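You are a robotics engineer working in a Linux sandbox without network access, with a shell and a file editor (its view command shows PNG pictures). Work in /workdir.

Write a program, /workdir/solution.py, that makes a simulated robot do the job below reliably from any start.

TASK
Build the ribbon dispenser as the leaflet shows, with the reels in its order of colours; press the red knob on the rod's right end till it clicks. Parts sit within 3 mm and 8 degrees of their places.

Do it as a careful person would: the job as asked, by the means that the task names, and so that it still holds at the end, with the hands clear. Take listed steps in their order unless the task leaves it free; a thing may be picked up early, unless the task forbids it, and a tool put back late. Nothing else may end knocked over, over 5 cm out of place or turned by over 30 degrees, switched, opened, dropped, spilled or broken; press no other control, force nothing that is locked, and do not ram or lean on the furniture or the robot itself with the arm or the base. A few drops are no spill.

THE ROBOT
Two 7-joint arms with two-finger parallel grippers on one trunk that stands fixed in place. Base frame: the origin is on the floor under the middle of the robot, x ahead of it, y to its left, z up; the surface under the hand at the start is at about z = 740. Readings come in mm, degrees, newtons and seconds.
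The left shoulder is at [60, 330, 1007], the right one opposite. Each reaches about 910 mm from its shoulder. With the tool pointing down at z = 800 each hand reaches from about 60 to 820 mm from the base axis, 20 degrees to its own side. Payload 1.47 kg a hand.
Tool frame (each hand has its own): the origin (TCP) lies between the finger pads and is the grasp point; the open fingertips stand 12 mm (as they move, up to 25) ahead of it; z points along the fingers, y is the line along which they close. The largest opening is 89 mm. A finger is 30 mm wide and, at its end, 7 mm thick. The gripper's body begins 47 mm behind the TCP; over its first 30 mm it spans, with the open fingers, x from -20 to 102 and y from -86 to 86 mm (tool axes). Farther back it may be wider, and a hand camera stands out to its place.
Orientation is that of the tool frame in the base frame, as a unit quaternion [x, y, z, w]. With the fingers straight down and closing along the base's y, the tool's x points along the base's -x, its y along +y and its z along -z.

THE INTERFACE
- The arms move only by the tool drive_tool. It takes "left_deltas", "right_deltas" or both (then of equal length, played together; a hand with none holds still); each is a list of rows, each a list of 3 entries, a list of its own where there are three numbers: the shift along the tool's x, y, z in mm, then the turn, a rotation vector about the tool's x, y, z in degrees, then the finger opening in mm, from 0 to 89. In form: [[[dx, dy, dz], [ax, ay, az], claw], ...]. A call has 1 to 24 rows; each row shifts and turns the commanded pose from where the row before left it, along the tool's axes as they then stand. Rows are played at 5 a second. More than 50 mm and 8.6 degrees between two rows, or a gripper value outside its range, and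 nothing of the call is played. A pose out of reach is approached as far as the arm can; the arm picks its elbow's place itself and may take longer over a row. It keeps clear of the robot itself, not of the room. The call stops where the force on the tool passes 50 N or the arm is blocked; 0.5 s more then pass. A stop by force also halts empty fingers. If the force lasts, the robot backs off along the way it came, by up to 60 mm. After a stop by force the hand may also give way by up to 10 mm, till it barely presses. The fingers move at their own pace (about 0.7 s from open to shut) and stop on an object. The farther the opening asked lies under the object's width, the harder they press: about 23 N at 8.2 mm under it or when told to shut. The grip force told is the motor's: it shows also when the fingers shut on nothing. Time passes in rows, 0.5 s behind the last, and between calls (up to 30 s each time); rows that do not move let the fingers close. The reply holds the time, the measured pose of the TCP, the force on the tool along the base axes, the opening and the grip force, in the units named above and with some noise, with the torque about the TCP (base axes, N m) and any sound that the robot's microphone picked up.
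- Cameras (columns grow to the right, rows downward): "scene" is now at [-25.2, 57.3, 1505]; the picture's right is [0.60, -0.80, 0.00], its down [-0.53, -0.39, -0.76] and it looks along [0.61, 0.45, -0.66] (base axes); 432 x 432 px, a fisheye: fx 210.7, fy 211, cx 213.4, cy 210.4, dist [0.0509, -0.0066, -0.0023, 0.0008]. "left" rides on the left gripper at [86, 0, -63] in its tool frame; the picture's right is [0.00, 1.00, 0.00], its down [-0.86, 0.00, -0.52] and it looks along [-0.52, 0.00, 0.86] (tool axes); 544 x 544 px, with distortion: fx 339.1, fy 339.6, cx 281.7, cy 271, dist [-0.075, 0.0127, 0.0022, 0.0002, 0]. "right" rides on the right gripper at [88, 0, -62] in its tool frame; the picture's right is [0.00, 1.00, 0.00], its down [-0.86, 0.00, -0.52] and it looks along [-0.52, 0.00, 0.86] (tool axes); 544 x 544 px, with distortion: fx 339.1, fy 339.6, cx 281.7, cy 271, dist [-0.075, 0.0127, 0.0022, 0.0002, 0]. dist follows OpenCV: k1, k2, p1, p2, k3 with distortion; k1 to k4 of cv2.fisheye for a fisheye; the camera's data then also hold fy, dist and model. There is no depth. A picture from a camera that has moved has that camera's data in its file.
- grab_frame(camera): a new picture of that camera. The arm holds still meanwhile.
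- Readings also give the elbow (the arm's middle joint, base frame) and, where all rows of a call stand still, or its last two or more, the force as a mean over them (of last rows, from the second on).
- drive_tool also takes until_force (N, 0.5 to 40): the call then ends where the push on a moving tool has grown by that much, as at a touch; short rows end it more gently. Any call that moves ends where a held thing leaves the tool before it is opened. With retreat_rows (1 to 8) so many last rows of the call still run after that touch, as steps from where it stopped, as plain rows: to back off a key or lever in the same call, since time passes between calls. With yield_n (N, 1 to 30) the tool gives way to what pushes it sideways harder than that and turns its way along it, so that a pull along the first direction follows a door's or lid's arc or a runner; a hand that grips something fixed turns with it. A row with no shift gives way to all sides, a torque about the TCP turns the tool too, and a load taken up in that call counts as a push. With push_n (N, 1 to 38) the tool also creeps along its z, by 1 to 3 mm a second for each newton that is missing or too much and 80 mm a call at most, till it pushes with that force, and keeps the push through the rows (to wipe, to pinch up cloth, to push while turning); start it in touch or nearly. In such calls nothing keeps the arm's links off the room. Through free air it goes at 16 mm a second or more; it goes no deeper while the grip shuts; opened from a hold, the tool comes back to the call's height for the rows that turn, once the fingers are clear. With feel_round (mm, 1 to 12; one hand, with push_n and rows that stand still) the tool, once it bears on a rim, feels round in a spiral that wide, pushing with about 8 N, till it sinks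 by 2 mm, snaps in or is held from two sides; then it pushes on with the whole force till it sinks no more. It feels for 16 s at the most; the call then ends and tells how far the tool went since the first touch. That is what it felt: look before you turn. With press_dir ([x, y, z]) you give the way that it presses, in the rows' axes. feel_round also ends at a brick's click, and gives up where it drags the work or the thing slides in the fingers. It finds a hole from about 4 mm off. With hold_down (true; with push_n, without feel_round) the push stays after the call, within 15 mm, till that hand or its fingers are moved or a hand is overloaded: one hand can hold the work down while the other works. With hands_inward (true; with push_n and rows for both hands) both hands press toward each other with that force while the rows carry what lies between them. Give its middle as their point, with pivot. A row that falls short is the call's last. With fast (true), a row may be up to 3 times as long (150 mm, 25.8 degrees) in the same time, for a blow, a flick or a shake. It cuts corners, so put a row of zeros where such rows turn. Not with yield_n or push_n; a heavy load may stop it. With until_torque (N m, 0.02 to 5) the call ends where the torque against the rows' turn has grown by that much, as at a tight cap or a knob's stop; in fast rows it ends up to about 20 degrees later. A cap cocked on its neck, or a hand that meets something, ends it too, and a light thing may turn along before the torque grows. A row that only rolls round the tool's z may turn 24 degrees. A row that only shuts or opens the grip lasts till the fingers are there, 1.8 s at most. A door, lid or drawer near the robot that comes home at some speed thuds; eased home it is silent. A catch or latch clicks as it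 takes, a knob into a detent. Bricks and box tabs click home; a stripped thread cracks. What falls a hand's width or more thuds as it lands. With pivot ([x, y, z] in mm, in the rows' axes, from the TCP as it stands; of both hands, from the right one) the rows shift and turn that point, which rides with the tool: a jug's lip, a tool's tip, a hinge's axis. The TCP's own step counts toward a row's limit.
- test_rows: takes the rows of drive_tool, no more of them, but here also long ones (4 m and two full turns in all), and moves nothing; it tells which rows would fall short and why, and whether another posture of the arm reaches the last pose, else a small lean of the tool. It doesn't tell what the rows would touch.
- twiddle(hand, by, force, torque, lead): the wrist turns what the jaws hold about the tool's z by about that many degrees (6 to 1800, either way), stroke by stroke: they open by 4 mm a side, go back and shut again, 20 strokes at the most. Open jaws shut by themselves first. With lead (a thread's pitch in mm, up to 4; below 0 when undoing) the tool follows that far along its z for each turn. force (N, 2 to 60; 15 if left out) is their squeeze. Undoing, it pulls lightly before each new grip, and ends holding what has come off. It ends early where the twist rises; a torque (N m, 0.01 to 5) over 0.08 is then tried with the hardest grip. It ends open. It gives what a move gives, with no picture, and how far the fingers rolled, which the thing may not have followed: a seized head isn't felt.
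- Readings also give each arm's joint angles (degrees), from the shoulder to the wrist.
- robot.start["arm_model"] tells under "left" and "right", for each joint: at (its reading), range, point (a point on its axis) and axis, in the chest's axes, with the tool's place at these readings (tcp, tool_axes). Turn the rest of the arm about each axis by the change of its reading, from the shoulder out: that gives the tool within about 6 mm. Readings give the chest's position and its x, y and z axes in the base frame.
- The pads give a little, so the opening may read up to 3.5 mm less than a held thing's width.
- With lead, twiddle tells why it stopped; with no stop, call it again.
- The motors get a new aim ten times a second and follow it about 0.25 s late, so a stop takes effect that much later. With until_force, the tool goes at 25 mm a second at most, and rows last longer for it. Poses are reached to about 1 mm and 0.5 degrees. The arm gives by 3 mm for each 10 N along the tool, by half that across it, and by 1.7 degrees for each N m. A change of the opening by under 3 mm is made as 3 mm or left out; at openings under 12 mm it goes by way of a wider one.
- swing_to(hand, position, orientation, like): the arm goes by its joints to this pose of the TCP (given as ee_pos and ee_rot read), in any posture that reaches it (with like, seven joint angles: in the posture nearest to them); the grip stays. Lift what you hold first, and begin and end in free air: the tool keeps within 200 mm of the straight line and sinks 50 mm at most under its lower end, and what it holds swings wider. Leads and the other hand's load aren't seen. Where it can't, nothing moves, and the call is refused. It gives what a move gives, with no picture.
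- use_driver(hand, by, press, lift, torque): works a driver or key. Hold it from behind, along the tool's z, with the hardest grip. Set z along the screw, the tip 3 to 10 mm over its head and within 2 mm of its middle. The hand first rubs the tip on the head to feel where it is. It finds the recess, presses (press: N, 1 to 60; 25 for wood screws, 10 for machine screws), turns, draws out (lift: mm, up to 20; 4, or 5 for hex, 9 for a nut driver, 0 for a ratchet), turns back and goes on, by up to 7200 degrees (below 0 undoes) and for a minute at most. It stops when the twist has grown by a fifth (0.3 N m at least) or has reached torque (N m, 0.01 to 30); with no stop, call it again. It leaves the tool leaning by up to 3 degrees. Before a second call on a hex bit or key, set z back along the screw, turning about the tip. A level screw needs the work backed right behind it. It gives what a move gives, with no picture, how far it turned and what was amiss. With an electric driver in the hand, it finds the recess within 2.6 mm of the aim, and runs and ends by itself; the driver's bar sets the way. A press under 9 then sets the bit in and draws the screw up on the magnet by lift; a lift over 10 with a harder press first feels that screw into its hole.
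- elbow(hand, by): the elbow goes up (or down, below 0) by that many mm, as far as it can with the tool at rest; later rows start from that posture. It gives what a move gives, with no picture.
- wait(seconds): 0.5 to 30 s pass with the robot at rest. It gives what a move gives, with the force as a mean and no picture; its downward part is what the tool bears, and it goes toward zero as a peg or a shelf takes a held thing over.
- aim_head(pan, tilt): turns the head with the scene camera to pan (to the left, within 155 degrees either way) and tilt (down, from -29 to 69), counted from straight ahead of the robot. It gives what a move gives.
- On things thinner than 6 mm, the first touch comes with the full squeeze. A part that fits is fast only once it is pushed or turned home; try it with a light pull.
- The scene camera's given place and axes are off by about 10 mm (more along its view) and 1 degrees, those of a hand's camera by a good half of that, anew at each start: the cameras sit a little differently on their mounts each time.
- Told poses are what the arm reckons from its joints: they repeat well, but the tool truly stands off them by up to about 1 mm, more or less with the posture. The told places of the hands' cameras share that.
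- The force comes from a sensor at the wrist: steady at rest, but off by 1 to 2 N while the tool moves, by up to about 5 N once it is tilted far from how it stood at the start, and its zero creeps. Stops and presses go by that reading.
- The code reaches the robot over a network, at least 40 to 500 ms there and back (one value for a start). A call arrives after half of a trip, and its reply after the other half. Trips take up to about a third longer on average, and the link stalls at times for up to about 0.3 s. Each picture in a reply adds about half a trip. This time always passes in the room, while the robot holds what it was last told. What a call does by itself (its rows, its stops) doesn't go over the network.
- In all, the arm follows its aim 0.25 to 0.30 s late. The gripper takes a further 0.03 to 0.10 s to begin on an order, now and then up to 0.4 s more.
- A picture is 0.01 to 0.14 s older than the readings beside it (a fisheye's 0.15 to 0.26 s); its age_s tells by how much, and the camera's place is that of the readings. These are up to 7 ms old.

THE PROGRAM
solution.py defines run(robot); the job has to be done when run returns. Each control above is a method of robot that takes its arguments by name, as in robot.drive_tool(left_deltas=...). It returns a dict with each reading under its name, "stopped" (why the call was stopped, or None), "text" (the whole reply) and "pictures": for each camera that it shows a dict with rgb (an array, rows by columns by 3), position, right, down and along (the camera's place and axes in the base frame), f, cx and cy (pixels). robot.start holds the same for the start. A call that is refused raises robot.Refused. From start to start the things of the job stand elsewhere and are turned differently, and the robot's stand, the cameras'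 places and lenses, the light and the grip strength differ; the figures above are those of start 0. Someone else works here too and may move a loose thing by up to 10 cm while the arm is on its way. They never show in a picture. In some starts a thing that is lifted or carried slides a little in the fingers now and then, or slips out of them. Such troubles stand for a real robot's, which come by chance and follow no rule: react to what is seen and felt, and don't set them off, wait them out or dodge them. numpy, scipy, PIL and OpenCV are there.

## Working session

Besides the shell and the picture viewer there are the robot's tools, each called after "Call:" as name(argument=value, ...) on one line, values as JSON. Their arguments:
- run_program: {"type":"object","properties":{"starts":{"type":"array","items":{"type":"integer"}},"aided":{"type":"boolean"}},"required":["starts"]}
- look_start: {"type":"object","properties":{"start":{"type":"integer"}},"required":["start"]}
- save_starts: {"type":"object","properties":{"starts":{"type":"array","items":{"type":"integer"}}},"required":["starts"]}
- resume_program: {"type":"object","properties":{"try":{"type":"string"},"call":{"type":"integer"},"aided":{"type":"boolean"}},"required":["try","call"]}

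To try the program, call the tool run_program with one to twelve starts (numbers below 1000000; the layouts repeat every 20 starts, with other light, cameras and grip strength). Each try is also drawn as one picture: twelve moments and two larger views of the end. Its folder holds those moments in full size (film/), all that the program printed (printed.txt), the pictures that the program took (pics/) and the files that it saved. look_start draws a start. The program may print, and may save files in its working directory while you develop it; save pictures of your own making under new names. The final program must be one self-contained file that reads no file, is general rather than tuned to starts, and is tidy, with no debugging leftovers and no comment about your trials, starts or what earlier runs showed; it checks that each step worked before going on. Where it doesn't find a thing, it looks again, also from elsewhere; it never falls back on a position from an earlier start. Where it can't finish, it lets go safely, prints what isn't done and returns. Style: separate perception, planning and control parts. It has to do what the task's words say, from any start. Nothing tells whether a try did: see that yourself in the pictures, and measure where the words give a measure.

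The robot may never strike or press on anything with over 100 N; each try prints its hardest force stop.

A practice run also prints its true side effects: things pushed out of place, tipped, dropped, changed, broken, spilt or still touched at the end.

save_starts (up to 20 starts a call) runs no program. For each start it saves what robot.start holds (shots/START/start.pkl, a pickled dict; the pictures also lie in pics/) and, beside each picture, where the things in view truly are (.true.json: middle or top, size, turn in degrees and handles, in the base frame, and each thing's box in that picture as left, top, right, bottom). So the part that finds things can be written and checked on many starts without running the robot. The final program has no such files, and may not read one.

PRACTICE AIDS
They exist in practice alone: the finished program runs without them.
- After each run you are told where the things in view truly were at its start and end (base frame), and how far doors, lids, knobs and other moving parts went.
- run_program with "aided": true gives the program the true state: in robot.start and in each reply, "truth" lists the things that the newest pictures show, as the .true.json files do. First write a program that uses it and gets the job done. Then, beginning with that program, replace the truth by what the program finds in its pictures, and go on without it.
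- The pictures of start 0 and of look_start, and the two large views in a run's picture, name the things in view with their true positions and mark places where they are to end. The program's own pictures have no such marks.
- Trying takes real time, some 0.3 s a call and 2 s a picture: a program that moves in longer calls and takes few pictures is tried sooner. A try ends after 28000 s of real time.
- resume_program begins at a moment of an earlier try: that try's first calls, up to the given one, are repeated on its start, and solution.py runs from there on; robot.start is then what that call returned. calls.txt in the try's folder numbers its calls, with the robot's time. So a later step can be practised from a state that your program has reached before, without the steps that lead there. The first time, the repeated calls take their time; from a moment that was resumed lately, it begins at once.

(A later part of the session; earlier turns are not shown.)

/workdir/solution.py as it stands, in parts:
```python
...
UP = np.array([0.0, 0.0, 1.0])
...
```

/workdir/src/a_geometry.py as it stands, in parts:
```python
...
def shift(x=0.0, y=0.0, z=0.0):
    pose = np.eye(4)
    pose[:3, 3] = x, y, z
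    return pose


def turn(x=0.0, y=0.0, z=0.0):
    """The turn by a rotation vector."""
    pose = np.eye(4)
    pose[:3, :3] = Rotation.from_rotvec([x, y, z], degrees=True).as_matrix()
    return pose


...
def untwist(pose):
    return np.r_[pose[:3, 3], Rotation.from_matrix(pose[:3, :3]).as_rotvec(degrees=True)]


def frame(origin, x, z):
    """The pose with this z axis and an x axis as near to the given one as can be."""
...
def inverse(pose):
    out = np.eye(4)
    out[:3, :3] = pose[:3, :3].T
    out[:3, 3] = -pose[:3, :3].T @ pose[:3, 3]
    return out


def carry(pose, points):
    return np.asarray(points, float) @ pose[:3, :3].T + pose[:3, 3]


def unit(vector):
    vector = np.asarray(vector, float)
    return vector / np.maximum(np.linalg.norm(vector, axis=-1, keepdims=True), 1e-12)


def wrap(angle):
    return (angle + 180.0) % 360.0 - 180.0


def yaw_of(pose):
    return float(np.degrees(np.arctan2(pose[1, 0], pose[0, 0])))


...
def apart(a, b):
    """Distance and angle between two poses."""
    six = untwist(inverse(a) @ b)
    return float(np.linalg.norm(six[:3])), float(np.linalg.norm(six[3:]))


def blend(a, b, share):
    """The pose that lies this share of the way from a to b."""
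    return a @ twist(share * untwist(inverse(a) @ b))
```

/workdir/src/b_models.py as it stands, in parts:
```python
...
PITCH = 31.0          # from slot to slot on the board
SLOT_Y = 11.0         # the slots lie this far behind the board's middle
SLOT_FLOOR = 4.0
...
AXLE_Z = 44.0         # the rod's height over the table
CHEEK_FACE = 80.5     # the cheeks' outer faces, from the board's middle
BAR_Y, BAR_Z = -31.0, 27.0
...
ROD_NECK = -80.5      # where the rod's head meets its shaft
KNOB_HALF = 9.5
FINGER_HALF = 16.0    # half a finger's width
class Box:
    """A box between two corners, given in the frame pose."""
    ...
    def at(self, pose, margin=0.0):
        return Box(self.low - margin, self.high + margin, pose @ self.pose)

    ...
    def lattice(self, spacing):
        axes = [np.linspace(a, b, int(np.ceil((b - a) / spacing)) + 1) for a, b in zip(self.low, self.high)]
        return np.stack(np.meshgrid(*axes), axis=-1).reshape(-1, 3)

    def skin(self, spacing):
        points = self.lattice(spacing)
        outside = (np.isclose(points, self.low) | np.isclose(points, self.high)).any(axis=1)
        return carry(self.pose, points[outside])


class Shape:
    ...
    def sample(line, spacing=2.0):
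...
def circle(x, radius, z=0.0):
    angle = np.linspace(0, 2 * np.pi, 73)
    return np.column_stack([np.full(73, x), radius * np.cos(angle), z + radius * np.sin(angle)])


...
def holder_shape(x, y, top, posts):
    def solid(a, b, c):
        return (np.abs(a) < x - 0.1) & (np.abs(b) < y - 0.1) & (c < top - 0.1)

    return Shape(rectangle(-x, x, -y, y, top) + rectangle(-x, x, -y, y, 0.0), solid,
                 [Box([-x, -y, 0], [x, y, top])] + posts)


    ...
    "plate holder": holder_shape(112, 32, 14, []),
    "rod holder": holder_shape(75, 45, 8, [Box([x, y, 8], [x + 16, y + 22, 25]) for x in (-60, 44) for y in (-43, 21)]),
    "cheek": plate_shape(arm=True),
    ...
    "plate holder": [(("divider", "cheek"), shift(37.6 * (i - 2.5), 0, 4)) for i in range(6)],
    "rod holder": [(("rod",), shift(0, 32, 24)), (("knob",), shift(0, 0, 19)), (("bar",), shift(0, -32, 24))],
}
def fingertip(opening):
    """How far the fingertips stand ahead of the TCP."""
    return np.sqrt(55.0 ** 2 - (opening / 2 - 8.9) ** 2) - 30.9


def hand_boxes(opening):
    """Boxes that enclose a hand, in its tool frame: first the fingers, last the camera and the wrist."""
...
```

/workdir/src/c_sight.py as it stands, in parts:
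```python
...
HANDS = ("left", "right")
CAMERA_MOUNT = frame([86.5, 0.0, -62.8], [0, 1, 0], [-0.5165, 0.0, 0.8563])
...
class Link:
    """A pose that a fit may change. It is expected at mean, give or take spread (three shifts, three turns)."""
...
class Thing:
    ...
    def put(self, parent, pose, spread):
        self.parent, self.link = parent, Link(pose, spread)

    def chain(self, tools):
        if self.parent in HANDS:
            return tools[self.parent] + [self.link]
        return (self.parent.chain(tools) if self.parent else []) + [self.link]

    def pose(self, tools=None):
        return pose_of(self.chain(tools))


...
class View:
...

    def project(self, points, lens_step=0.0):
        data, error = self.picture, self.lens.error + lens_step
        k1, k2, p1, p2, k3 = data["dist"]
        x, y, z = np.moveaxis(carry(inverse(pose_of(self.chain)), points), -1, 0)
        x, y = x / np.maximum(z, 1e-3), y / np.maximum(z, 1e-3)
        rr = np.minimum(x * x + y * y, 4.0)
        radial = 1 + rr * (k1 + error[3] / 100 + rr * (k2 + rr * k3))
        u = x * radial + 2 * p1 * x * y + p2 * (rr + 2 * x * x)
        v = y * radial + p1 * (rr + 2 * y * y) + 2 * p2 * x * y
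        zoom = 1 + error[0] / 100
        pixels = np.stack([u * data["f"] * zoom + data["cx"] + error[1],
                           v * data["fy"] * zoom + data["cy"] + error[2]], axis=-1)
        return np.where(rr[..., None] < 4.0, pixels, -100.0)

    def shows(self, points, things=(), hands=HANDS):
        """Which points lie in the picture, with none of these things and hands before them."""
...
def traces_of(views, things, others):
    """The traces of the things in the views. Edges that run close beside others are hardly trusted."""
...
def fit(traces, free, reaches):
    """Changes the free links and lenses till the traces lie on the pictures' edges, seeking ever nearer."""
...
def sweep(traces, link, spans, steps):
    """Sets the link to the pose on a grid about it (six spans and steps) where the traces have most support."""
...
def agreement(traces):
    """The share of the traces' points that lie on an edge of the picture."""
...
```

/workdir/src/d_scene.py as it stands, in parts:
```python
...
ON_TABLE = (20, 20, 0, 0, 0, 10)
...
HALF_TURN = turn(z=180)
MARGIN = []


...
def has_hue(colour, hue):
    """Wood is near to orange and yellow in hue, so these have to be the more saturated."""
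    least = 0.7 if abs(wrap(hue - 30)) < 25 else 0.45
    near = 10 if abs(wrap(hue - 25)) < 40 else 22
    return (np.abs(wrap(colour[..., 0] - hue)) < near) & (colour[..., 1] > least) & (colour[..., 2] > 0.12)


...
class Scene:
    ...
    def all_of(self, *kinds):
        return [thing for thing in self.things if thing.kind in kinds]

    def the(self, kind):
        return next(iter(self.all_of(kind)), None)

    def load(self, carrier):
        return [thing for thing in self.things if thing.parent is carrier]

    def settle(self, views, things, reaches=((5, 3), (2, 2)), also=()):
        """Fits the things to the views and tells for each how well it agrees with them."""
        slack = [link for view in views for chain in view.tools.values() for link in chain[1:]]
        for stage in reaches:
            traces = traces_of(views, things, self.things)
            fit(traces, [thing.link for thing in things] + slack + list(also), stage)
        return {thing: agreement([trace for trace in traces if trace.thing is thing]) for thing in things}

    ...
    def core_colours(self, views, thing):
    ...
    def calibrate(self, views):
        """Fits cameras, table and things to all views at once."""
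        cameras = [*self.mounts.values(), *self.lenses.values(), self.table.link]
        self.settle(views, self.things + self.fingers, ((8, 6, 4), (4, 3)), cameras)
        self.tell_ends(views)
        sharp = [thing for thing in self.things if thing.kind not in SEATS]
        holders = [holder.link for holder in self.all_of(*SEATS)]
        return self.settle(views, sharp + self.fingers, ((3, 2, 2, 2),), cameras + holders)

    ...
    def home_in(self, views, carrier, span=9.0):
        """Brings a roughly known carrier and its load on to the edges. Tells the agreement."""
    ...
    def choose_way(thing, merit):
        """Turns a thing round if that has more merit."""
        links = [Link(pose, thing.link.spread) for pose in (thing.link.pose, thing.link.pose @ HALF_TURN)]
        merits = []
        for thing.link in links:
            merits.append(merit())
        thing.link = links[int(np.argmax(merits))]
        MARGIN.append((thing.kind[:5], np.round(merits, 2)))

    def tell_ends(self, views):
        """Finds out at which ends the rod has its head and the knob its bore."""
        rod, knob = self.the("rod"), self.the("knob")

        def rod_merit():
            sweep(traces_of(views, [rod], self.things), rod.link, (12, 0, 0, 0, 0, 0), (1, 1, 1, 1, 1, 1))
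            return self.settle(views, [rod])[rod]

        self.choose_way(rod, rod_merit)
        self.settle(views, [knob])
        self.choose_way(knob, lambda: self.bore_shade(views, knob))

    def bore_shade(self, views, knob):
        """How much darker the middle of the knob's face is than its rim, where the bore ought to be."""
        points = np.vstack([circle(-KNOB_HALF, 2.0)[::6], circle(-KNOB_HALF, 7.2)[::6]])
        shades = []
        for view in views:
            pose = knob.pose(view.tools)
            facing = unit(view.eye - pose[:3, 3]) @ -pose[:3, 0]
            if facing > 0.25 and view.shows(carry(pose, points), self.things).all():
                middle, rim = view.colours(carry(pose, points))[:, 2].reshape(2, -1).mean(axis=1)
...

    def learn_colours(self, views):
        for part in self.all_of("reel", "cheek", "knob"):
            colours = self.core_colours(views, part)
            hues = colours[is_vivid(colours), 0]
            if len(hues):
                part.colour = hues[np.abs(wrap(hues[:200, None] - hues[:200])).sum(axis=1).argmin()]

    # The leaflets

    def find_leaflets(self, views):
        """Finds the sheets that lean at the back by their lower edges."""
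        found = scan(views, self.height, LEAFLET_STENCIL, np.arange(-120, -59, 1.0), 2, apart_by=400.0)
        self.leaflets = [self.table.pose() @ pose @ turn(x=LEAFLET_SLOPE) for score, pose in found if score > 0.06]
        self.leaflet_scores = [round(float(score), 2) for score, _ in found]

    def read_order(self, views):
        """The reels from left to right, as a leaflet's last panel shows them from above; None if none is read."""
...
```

View /workdir/pics/a.png

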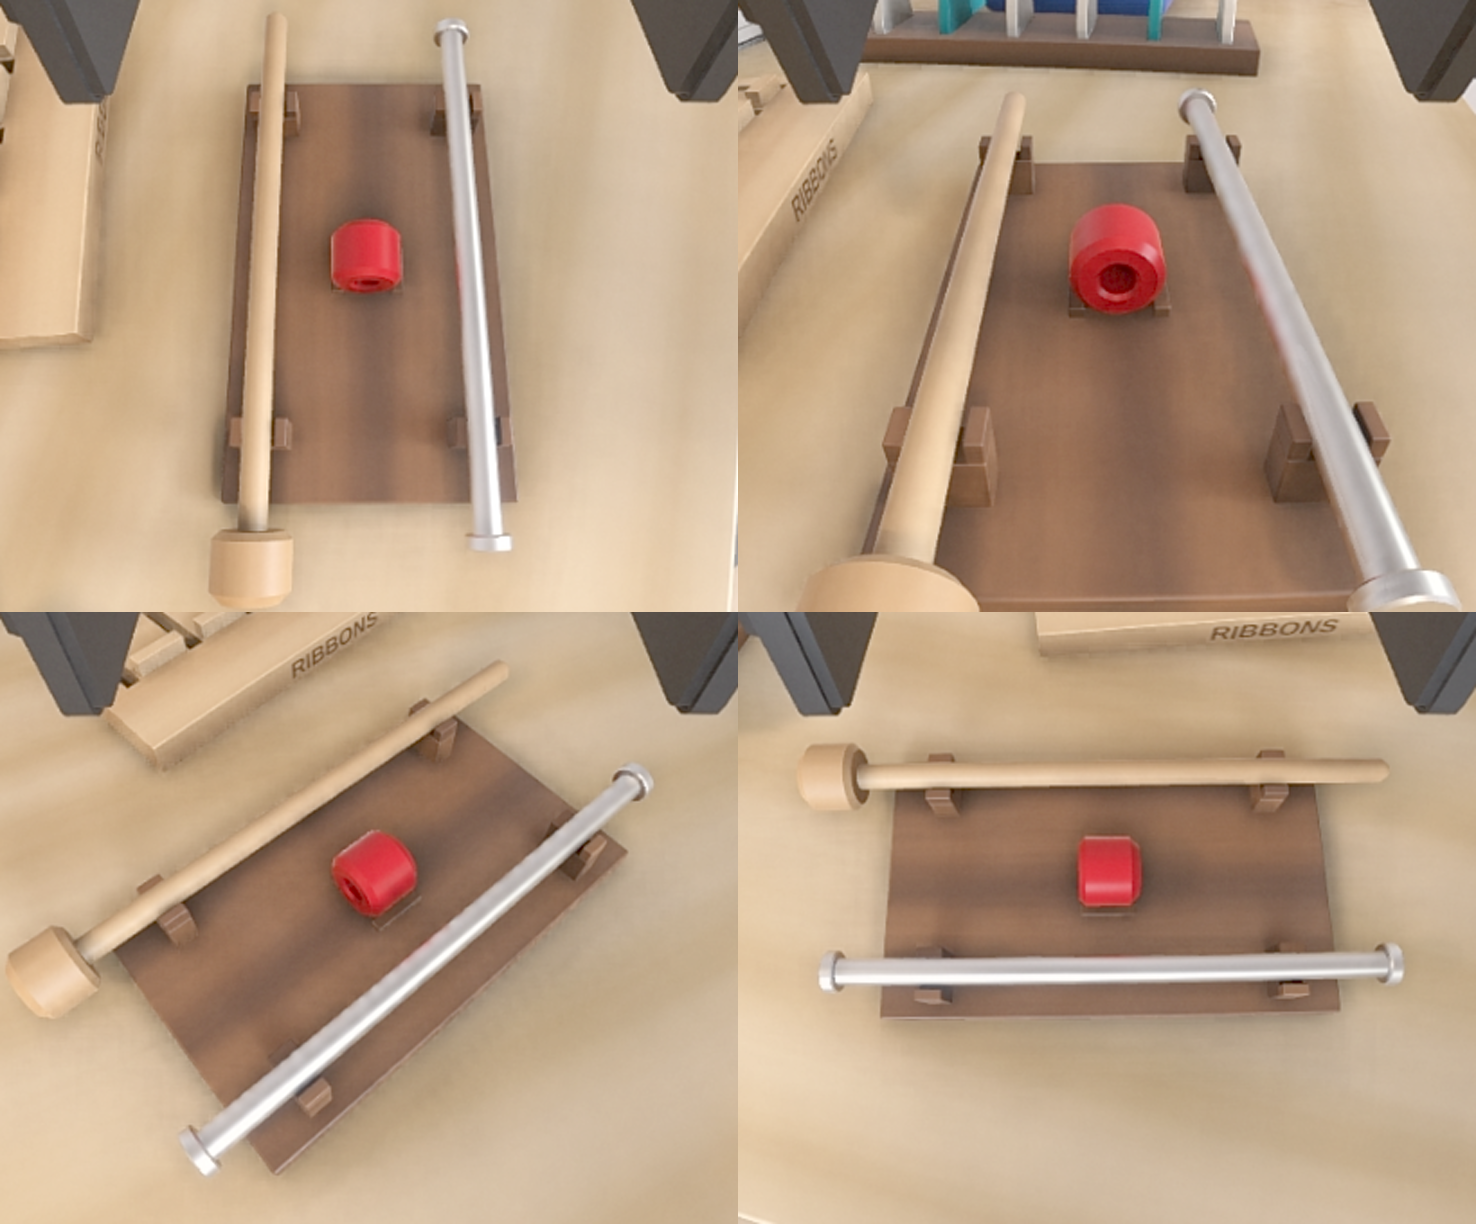

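```bash
cd /workdir; python3 - <<'E'
s=open('src/b_models.py').read()
s=s.replace('''    "rod holder": holder_shape(75, 45, 8, [Box([x, y, 8], [x + 16, y + 22, 25]) for x in (-60, 44) for y in (-43, 21)]),''','''    "rod holder": holder_shape(75, 45, 8, [Box([x, y, 8], [x + 12, y + 18, 25]) for x in (-63, 51) for y in (-41, 23)]),''')
s=s.replace('''shift(0, 32, 24)''','''shift(-2, 32, 24)''')
open('src/b_models.py','w').write(s)
s=open('src/d_scene.py').read()
s=s.replace("MARGIN = []\n","").replace("        MARGIN.append((thing.kind[:5], np.round(merits, 2)))\n","").replace("        self.leaflet_scores = [round(float(score), 2) for score, _ in found]\n","")
a=s.index('    def tell_ends'); b=s.index('    def learn_colours')
s=s[:a]+'''    def tell_ends(self, views):
        """Finds out at which end the rod has its head, and as far as can be seen the knob its bore."""
        rod, knob = self.the("rod"), self.the("knob")

        def merit(part):
            sweep(traces_of(views, [part], self.things), part.link, (12, 0, 0, 0, 0, 0), (1, 1, 1, 1, 1, 1))
            return self.settle(views, [part])[part]

        self.choose_way(rod, lambda: merit(rod))
        self.choose_way(knob, lambda: merit(knob))

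    def shows_bore(self, view, knob):
        """Whether the knob's face that is turned to the camera has the bore in it."""
        pose = knob.pose(view.tools)
        x = KNOB_HALF * np.sign(carry(inverse(pose), view.eye)[0])
        middle = view.colours(carry(pose, np.vstack([circle(x, radius)[::6] for radius in (1.5, 3, 4.5)])))[:, 2]
        rim = view.colours(carry(pose, circle(x, 6.7)[::6]))[:, 2]
        return np.percentile(middle, 20) / np.median(rim) < 0.8

'''+s[b:]
s=s.replace("((8, 6, 4), (4, 3)), cameras)","((8, 6, 5, 4), (4, 4, 3, 3)), cameras)").replace("((3, 2, 2, 2),), cameras + holders)","((3, 3, 2, 2, 2),), cameras + holders)")
s=s.replace('''    # The leaflets
''','''    # Keeping track

    def confirms(self, views, part, share):
        """Whether a fitted part has both the edges and the colour that it should have."""
        colours = self.core_colours(views, part)
        if len(colours) > 20 and part.colour is not None and has_hue(colours, part.colour).mean() < 0.25:
            return False
        if len(colours) > 20 and part.kind in ("divider", "bar") and (colours[:, 1] < 0.33).mean() < 0.4:
            return False
        return share > 0.4

    def follow(self, views, carrier):
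        """Fits a carrier and its load anew, if they are still near where they were. Tells whether they are."""
        group = [carrier] + self.load(carrier)
        before = [thing.link.pose for thing in group]
        for span in (0.0, 15.0):
            carrier.put(self.table, before[0], ON_TABLE)
            if span:
                self.home_in(views, carrier, span)
            fit(traces_of(views, group, self.things), [carrier.link], (6, 4))
            self.settle(views, group, ((3, 2, 2),))
            if agreement(traces_of(views, group, self.things)) > 0.45:
                return True
            for thing, pose in zip(group, before):
                thing.link.pose = pose
        return False

    def sees(self, views, part):
        return self.confirms(views, part, agreement(traces_of(views, [part], self.things)))

    def gauge(self, views, part):
        """Measures how a part sits between the fingers, where it may have slid. Tells whether that worked."""
        before = part.link.pose
        loose = part.link.spread > 1.5
        for span in (3.0, 12.0):
            part.put(part.parent, before, part.link.spread)
            spans, steps = loose * np.array([span] * 3 + [span * 1.5] * 3), np.array([1.0] * 3 + [1.5] * 3)
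            if part.shape.hull.high[0] > 50:
                spans[3:], steps[3:] = spans[3:] / 3, steps[3:] / 3
            sweep(traces_of(views, [part], self.things), part.link, spans, steps * (1 if span < 5 else 1.5))
            part.link.mean = part.link.pose
            share = self.settle(views, [part], ((4, 3), (2, 2)))[part]
            if self.confirms(views, part, share - (0.15 if span < 5 else 0)):
                return True
        part.link.pose = before
        return False

    def bare(self, views):
        """A test that tells of points on the table whether some view shows bare wood there."""
        def test(points):
            wood = np.zeros(len(points), bool)
            for view in views:
                hue, saturation, brightness = view.colours(points).T
                wood |= (view.shows(points) & (np.abs(hue - 33) < 8) & (np.abs(saturation - 0.48) < 0.17)
                         & (brightness > 0.25))
            return wood

        return test

    # The leaflets
''')
open('src/d_scene.py','w').write(s)
E
cat > src/e_planning.py <<'E'


# ---------------------------------------------------------------------------
# Planning: grasps, vantages, routes, and a site for the board
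# ---------------------------------------------------------------------------

OPEN = 89.0
SHOULDER = {"left": np.array([60.0, 330.0, 1007.0]), "right": np.array([60.0, -330.0, 1007.0])}
SIDE = {"left": 1.0, "right": -1.0}
OTHER = {"left": "right", "right": "left"}
UPPER_ARM, FOREARM = 298.0, 354.0
FINGERS_DOWN = turn(y=180)
FACING = -90.0                  # the board's yaw when its front is turned to the robot


def pointing(yaw, lean=0.0):
    """The tool pointing down, its camera on the side opposite to the yaw; a lean lifts the camera."""
    return turn(z=yaw) @ turn(y=lean) @ FINGERS_DOWN


def looking_at(point, distance, yaw, pitch):
    """The tool's pose for its camera to look at a point, toward the yaw and pitched from straight down."""
    tool = pointing(yaw, 31.1 - pitch)
    camera = tool @ CAMERA_MOUNT
    return shift(*(np.asarray(point) - distance * camera[:3, 2] - camera[:3, 3])) @ tool


def raised(pose, height):
    return shift(z=height) @ pose


def backed(tool, distance):
    return tool @ shift(z=-distance)


def heading(tool):
    _, _, z, w = Rotation.from_matrix(tool[:3, :3] @ FINGERS_DOWN[:3, :3]).as_quat()
    return wrap(2 * np.degrees(np.arctan2(z, w)))


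def bearing(hand, tool):
    offset = tool[:3, 3] - SHOULDER[hand]
    return np.degrees(np.arctan2(offset[1], offset[0]))


def winding(hand, tool):
    """About how far the last joint is turned from one of its stops; the other is at 360."""
    return (SIDE[hand] * (heading(tool) - bearing(hand, tool))) % 360.0


def wrist(hand, tool):
    flange = carry(tool, [0, 0, -247])
    inward = SHOULDER[hand] - flange
    return flange + 76 * unit(inward - (inward @ tool[:3, 2]) * tool[:3, 2])


def forearm(hand, tool):
    """A box about the forearm, with the elbow held high."""
    end = wrist(hand, tool)
    span = min(np.linalg.norm(end - SHOULDER[hand]), UPPER_ARM + FOREARM - 1)
    along = unit(end - SHOULDER[hand])
    run = (span ** 2 + UPPER_ARM ** 2 - FOREARM ** 2) / (2 * span)
    elbow = SHOULDER[hand] + run * along + np.sqrt(max(UPPER_ARM ** 2 - run ** 2, 0)) * unit(UP - along[2] * along)
    return Box([-52, -52, -50], [52, 52, FOREARM], frame(end, UP, elbow - end))


def strain(hand, tool):
    """A cost for poses near the end of the arm's reach or of the last joint's travel."""
    stretch = np.linalg.norm(wrist(hand, tool) - SHOULDER[hand])
    return (max(stretch - 595, 0) / 10) ** 2 + (max(abs(winding(hand, tool) - 180) - 135, 0) / 7) ** 2


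def track(hand, start, wound, goals, step=40.0):
    """The poses, one for each row, that lead through the goals. The tool turns the way that its last joint allows."""
    poses = []
    for goal in goals:
        rewound = winding(hand, goal)
        if abs(wrap(rewound - wound)) < 20:
            rewound = wound + wrap(rewound - wound)
        yaw, spin = heading(start), SIDE[hand] * (rewound - wound) + bearing(hand, goal) - bearing(hand, start)
        first = turn(z=-yaw) @ shift(*-start[:3, 3]) @ start
        last = turn(z=-yaw - spin) @ shift(*-goal[:3, 3]) @ goal
        move = goal[:3, 3] - start[:3, 3]
        count = int(np.ceil(max(np.linalg.norm(move) / step, (abs(spin) + apart(first, last)[1]) / 8, 1)))
        for share in np.arange(1, count + 1) / count:
            poses.append(shift(*(start[:3, 3] + share * move)) @ turn(z=yaw + spin * share) @ blend(first, last, share))
        poses.append(poses[-1])
        start, wound = goal, rewound
    return poses


@functools.lru_cache(maxsize=64)
def hand_skin(opening):
    return np.vstack([box.skin(5.0 if i < 4 else 14.0) for i, box in enumerate(hand_boxes(opening))])


class Grip:
    """How a kind of thing is held: the opening before, its width, the opening after, the tool's poses on it,
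    the turns of the thing that make no difference, and how it may slide in the fingers."""

    def __init__(self, opening, width, release, holds, ways, play):
        self.opening, self.width, self.release = opening, width, release
        self.holds, self.ways, self.play = holds, ways, play


def rolls(angles, flips=(0,)):
    return [(abs(angle) / 15, turn(z=flip) @ turn(x=angle)) for flip in flips for angle in angles]


def holds(point, past, width, yaws, leans):
    """Poses of the tool whose fingertips go past a point by some distance, each with a cost."""
    return [(abs(lean) / 12, backed(shift(*point) @ pointing(yaw, lean), fingertip(width) - past))
            for yaw in yaws for lean in leans]


PLATE_PLAY = (0.15, 3, 3, 5, 0.4, 0.4)
GRIPS = {
    "board": Grip(58, 44, 58, holds((0, SLOT_Y, 15), 0, 44, (0,), (0,)), rolls((0,)), (3, 0.2, 1, 0.5, 3, 0.5)),
    "cheek": Grip(24, 6, 18, holds((0, 0, 42), 12, 6, (-90, 90), (0, 12, 24, -12, -24)), rolls((0,)), PLATE_PLAY),
    "divider": Grip(24, 6, 18, holds((0, 0, 42), 12, 6, (-90,), (0, 12, 24, -12, -24)), rolls((0,), (0, 180)),
                    PLATE_PLAY),
    "reel": Grip(70, 56, 66, holds((0, 0, 0), 7, 56, (0,), (0, 10, 20, -10)), rolls((0, 10, -10), (0, 180)),
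                 (3, 0.2, 3, 0, 5, 0.7)),
    "rod": Grip(36, 22, 36, holds((ROD_NECK - 1.5 - FINGER_HALF, 0, 0), 9, 22, (0,), (0,)), rolls((0, 15, -15, 30, -30)),
                (3, 1.2, 5, 0, 3, 0.7)),
    "knob": Grip(29, 22, 36, holds((1.5 + FINGER_HALF - KNOB_HALF, 0, 0), 6, 22, (180,), (0,)),
                 rolls((0, 7, -7, 15, -15)), (3, 0.2, 3, 0, 5, 1)),
    "bar": Grip(22, 8, 13, holds((0, 0, 0), 4, 8, (0,), (0,)), rolls((0, 15, -15), (0, 180)), (3, 0.2, 3, 0, 3, 0.5)),
}
GRIPS["board"].holds += holds((0, SLOT_Y, 15), 0, 44, (180,), (0,))
BAR_WAYS = [(0.0, turn(x=35) @ turn(z=flip)) for flip in (0, 180)]      # the hand leans away from the reels


def places():
    """Where the parts belong on the board: the slots and the bays from left to right, then rod, knob and bar."""
    return ([shift(PITCH * (i - 2.5), SLOT_Y, SLOT_FLOOR) for i in range(6)],
            [shift(PITCH * (i - 2), SLOT_Y, AXLE_Z) for i in range(5)],
            shift(-CHEEK_FACE - ROD_NECK, SLOT_Y, AXLE_Z), shift(CHEEK_FACE + KNOB_HALF + 1, SLOT_Y, AXLE_Z),
            shift(0, BAR_Y, BAR_Z))


SLOTS, BAYS, ROD_PLACE, KNOB_PLACE, BAR_PLACE = places()


class Planner:
    """Chooses poses and ways that keep clear of what the scene holds. The stance tells how the hands stand."""

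    def __init__(self, scene, stance):
        self.scene, self.stance = scene, stance

    def held_by(self, hand):
        return next((thing for thing in self.scene.things if thing.parent == hand), None)

    def fixtures(self, without=()):
        """Boxes about the table, the leaflets and all that is not in a hand."""
        boxes = [Box([-2000, -2000, -50], [2000, 2000, 0], self.scene.table.pose())]
        boxes += [Box([-214, -50, -90], [214, 310, 2], pose) for pose in self.scene.leaflets]
        for thing in self.scene.things:
            if thing not in without and not thing.in_hand():
                boxes += [box.at(thing.pose()) for box in thing.shape.boxes]
        return boxes

    def arm_boxes(self, hand):
        tool, held = self.stance.aim[hand], self.held_by(hand)
        boxes = [box.at(tool, 6.0) for box in hand_boxes(self.stance.width(hand))] + [forearm(hand, tool)]
        return boxes + ([box.at(tool @ held.link.pose) for box in held.shape.boxes] if held else [])

    def body(self, opening, held=None):
        """Points on a hand and on what it holds, in the tool frame."""
        points = hand_skin(round(opening))
        return np.vstack([points, carry(held.link.pose, held.shape.skin)]) if held else points

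    @staticmethod
    def gaps(hand, tool, body, boxes):
        """How far a hand at this pose, with its forearm, stays from each box; far counts as 40."""
        points = np.vstack([carry(tool, body), forearm(hand, tool).centreline()])
        radii = np.r_[np.zeros(len(body)), np.full(len(points) - len(body), 55.0)]
        gaps = np.full(len(boxes), 40.0)
        rough = points[::12]
        for i, box in enumerate(boxes):
            if box.gap(rough).min() < 130:
                gaps[i] = min((box.gap(points) - radii).min(), 40.0)
        return gaps

    def cost(self, hand, tool, opening, boxes, wish=8.0):
        gap = self.gaps(hand, tool, self.body(opening), boxes).min()
        return strain(hand, tool) + 8 * (max(wish - gap, 0) / wish) ** 2 + (40 - 5 * gap if gap < 0.3 else 0)

    def best_way(self, hand, pose, ways, hold, opening, without):
        """The cost, and the turn of the thing at this pose, with which a hold on it suits the hand best."""
        boxes = self.fixtures(without)
        options = []
        for price, way in ways:
            tool = pose @ way @ hold
            options.append((price + self.cost(hand, tool, opening, boxes)
                            + 0.5 * self.cost(hand, raised(tool, 60), opening, boxes), way))
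        return min(options, key=lambda option: option[0])

    def place_way(self, hand, part, place, hold):
        grip = GRIPS[part.kind]
        ways, without = grip.ways, [part]
        if part.kind == "bar":
            ways, without = BAR_WAYS, [part] + self.scene.all_of("reel")
        return self.best_way(hand, self.scene.the("board").pose() @ place, ways, hold, grip.release, without)

    def grasp(self, hand, part, place):
        """The cost, the turn of the part and the hold on it that suit both taking and placing it."""
        grip = GRIPS[part.kind]
        options = []
        for price, hold in grip.holds:
            cost, way = self.best_way(hand, part.pose(), grip.ways, hold, grip.opening, [part])
            options.append((price + cost + self.place_way(hand, part, place, hold)[0], way, hold))
        return min(options, key=lambda option: option[0])

    def route(self, hand, goal, opening):
        """The poses of a clear way to the goal, and by how much it falls short of being clear."""
        start, wound = self.stance.aim[hand], self.stance.wound(hand)
        body = self.body(max(opening, self.stance.width(hand)), self.held_by(hand))
        fixtures, arm = self.fixtures(), self.arm_boxes(OTHER[hand])
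        boxes = fixtures + arm
        wanted = np.minimum(np.minimum(self.gaps(hand, start, body, boxes), 10.0) - 1, np.r_[
            self.gaps(hand, goal, body, fixtures) - 1, np.full(len(arm), 5.0)])
        if (self.gaps(hand, goal, body, boxes) < wanted).any():
            return [], np.inf
        options = []
        for vias in self.detours(hand, start, goal):
            poses = track(hand, start, wound, vias + [goal])
            short = 0.0
            for pose in poses:
                short = max(short, (wanted - self.gaps(hand, pose, body, boxes)).max())
                if options and short > min(option[1] for option in options):
                    break
            if short <= 0:
                return poses, 0.0
            options.append((poses, short))
        return min(options, key=lambda option: option[1])

    @staticmethod
    def detours(hand, start, goal):
        """Lists of poses to pass, the shortest ways first."""
        yield []
        top = max(start[2, 3], goal[2, 3])
        for rise, back, out in sorted(itertools.product((0, 18, 40, 75, 130), (0, 40, 90), (0, 90)), key=sum):
            over = [raised(pose, top + rise - pose[2, 3]) for pose in (start, goal)]
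            aside = [shift(-back, SIDE[hand] * out) @ pose for pose in over] if back or out else []
            yield over[:1] + aside + over[1:]

    def rest(self, hand):
        """A pose high at the hand's own side, with the last joint wound much as it is."""
        tool = shift(370, SIDE[hand] * 420, self.scene.height + 240)
        wound = np.clip(self.stance.wound(hand), 60, 300)
        return tool @ pointing(bearing(hand, tool) + SIDE[hand] * wound)

    def vantage(self, hand, sample, points, wishes):
        """The best pose for a hand to see the points, of wishes that give cost, distance, yaw and pitch."""
        boxes = self.fixtures() + self.arm_boxes(OTHER[hand])
        best = (np.inf, None)
        for price, *where in sorted(wishes):
            if price < best[0]:
                tool = looking_at(points.mean(axis=0), *where)
                price += self.cost(hand, tool, OPEN, boxes, wish=25.0)
            if price < best[0]:
                view = sample.moved({hand: tool, OTHER[hand]: self.stance.aim[OTHER[hand]]},
                                    {hand: OPEN, OTHER[hand]: self.stance.width(OTHER[hand])})
                price += 12 * (1 - view.shows(points, self.scene.things).mean())
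                best = min(best, (price, tool), key=lambda option: option[0])
        return best[1]

    def site(self, bare):
        """The pose on the table at which the board is best built on; its present one if that will do."""
        board = self.scene.the("board")
        here = board.pose()
        boxes = self.fixtures([board] + self.scene.load(board))[1:]
        leaflets = boxes[:len(self.scene.leaflets)]
        footprint = Box([-92, -45, 0], [92, 45, 0]).lattice(15.0)
        axle = shift(0, SLOT_Y, AXLE_Z + 14)

        def cost(pose):
            gap = min(box.gap(carry(pose, board.shape.skin)).min() for box in boxes)
            total = (max(18 - gap, 0) / 4) ** 2 + (100 if gap < 4 else 0) + (wrap(yaw_of(pose) - FACING) / 18) ** 2
            total += strain("right", pose @ SLOTS[0] @ shift(z=110) @ pointing(-90, 12))
            total += strain("left", pose @ BAYS[-1] @ shift(z=70) @ pointing(0, -5))
            for hand, x, yaw in (("left", -275, 0), ("left", -98, 0), ("right", 125, 180)):
                total += self.cost(hand, pose @ axle @ shift(x) @ pointing(yaw), 36, leaflets, wish=20.0)
            return total

        if cost(here) < 3:
            return here
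        sites = [shift(x, y) @ shift(*here[:3, 3]) @ turn(z=FACING + yaw)
                 for x in range(-60, 61, 15) for y in range(-60, 61, 20) for yaw in range(-24, 25, 8)]
        sites = [pose for pose in sites if min(box.gap(carry(pose, footprint)).min() for box in boxes) > 4]
        ranked = sorted(((cost(pose) + apart(pose, here)[0] / 60 + 1.5, pose) for pose in sites), key=lambda o: o[0])
        for price, pose in ranked:
            if price > cost(here):
                break
            spots = carry(pose, footprint)
            if (bare(spots) | (board.shape.hull.at(here).gap(spots) < 12)).mean() > 0.93:
                return pose
        return here
E
cat > src/f_control.py <<'E'


# ---------------------------------------------------------------------------
# Control: driving the arms
# ---------------------------------------------------------------------------

class Arms:
    """Drives the hands by poses in the base frame, and keeps count of what they were last told."""

    def __init__(self, robot):
        self.robot, self.reading = robot, robot.start
        self.aim = {hand: self.pose(hand) for hand in HANDS}
        self.claw = {hand: self.width(hand) for hand in HANDS}

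    def pose(self, hand):
        pose = shift(*self.reading[hand + "_ee_pos"])
        pose[:3, :3] = Rotation.from_quat(self.reading[hand + "_ee_rot"]).as_matrix()
        return pose

    def width(self, hand):
        return float(self.reading[hand + "_gripper_width"])

    def force(self, hand):
        return np.array(self.reading[hand + "_force"], float)

    def wound(self, hand):
        """The winding of the pose aimed at, on the side of the stops where the last joint is."""
        wound, joint = winding(hand, self.aim[hand]), self.reading[hand + "_joint angles"][6] + 180
        return wound + 360 * np.round((joint - wound) / 360)

    def heard(self, sound):
        return sound in self.reading["text"].lower()

    def play(self, hand, poses, **options):
        """Plays the poses as rows. Returns why the hand was stopped, or None."""
        for first in range(0, len(poses), 24):
            leg = [self.aim[hand]] + poses[first:first + 24]
            steps = [untwist(inverse(a) @ b) for a, b in zip(leg, leg[1:])]
            rows = [[step[:3].tolist(), step[3:].tolist(), float(self.claw[hand])] for step in steps]
            self.reading = self.robot.drive_tool(**{hand + "_deltas": rows}, **options)
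            self.aim[hand] = leg[-1]
            if self.reading["stopped"]:
                passed = [blend(a, b, share) for a, b in zip(leg, leg[1:]) for share in np.linspace(0, 1, 21)]
                self.aim[hand] = min(passed, key=lambda pose: sum(apart(pose, self.pose(hand))))
                break
        distance, angle = apart(self.aim[hand], self.pose(hand))
        if (distance > 3 or angle > 2) and (self.reading["stopped"] or np.linalg.norm(self.force(hand)) < 8):
            self.aim[hand] = self.pose(hand)
            return self.reading["stopped"] or "the pose is out of reach"
        return self.reading["stopped"]

    def glide(self, hand, goals, step=25.0, **options):
        """Goes straight through the goals."""
        return self.play(hand, track(hand, self.aim[hand], self.wound(hand), goals, step), **options)

    def feel(self, hand, goal, force=4.0, step=5.0):
        """Goes slowly toward the goal, till the hand meets something."""
        return self.glide(hand, [goal], step, until_force=force)

    def corrected(self, hand, goal):
        """The aim that brings the hand to the goal, given how it now stands off its aim."""
        return goal @ inverse(self.pose(hand)) @ self.aim[hand]

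    def trim(self, hand, goal, back, within=0.3):
        """Brings the hand exactly to the goal, each time from the side that back points to."""
        for _ in range(4):
            miss = goal[:3, 3] - self.pose(hand)[:3, 3]
            if np.linalg.norm(miss - (miss @ unit(back)) * unit(back)) < within and apart(goal, self.pose(hand))[1] < 0.4:
                return
            aim = self.corrected(hand, goal)
            if self.glide(hand, [shift(*back) @ aim, aim]):
                return

    def set_claw(self, hand, opening):
        self.claw[hand] = opening
        self.play(hand, [self.aim[hand]] * 2)

    def picture(self, hand):
        return self.robot.grab_frame(camera=hand)["pictures"][hand]
E
python3 - <<'E'
s=open('/workdir/src/b_models.py').read()
s=s.replace('''    def skin(self, spacing):''','''    def centreline(self):
        return carry(self.pose, np.linspace(0, 1, 25)[:, None] * [0, 0, self.high[2]])

    def skin(self, spacing):''')
open('/workdir/src/b_models.py','w').write(s)
s=open('/workdir/src/c_sight.py').read()
s=s.replace('''    def pose(self, tools=None):''','''    def in_hand(self):
        return self.parent in HANDS or self.parent is not None and self.parent.in_hand()

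    def pose(self, tools=None):''')
s=s.replace('''    def project(self, points, lens_step''','''    def moved(self, tools, openings):
        """This view as it would be with the hands at other poses; good only for asking what it shows."""
        view = copy.copy(self)
        view.tools, view.openings = {hand: [Link(pose)] for hand, pose in tools.items()}, openings
        view.chain = view.tools[self.hand] + self.chain[-1:]
        return view

    def project(self, points, lens_step''')
open('/workdir/src/c_sight.py','w').write(s)
E
```

```text
(no output)
```

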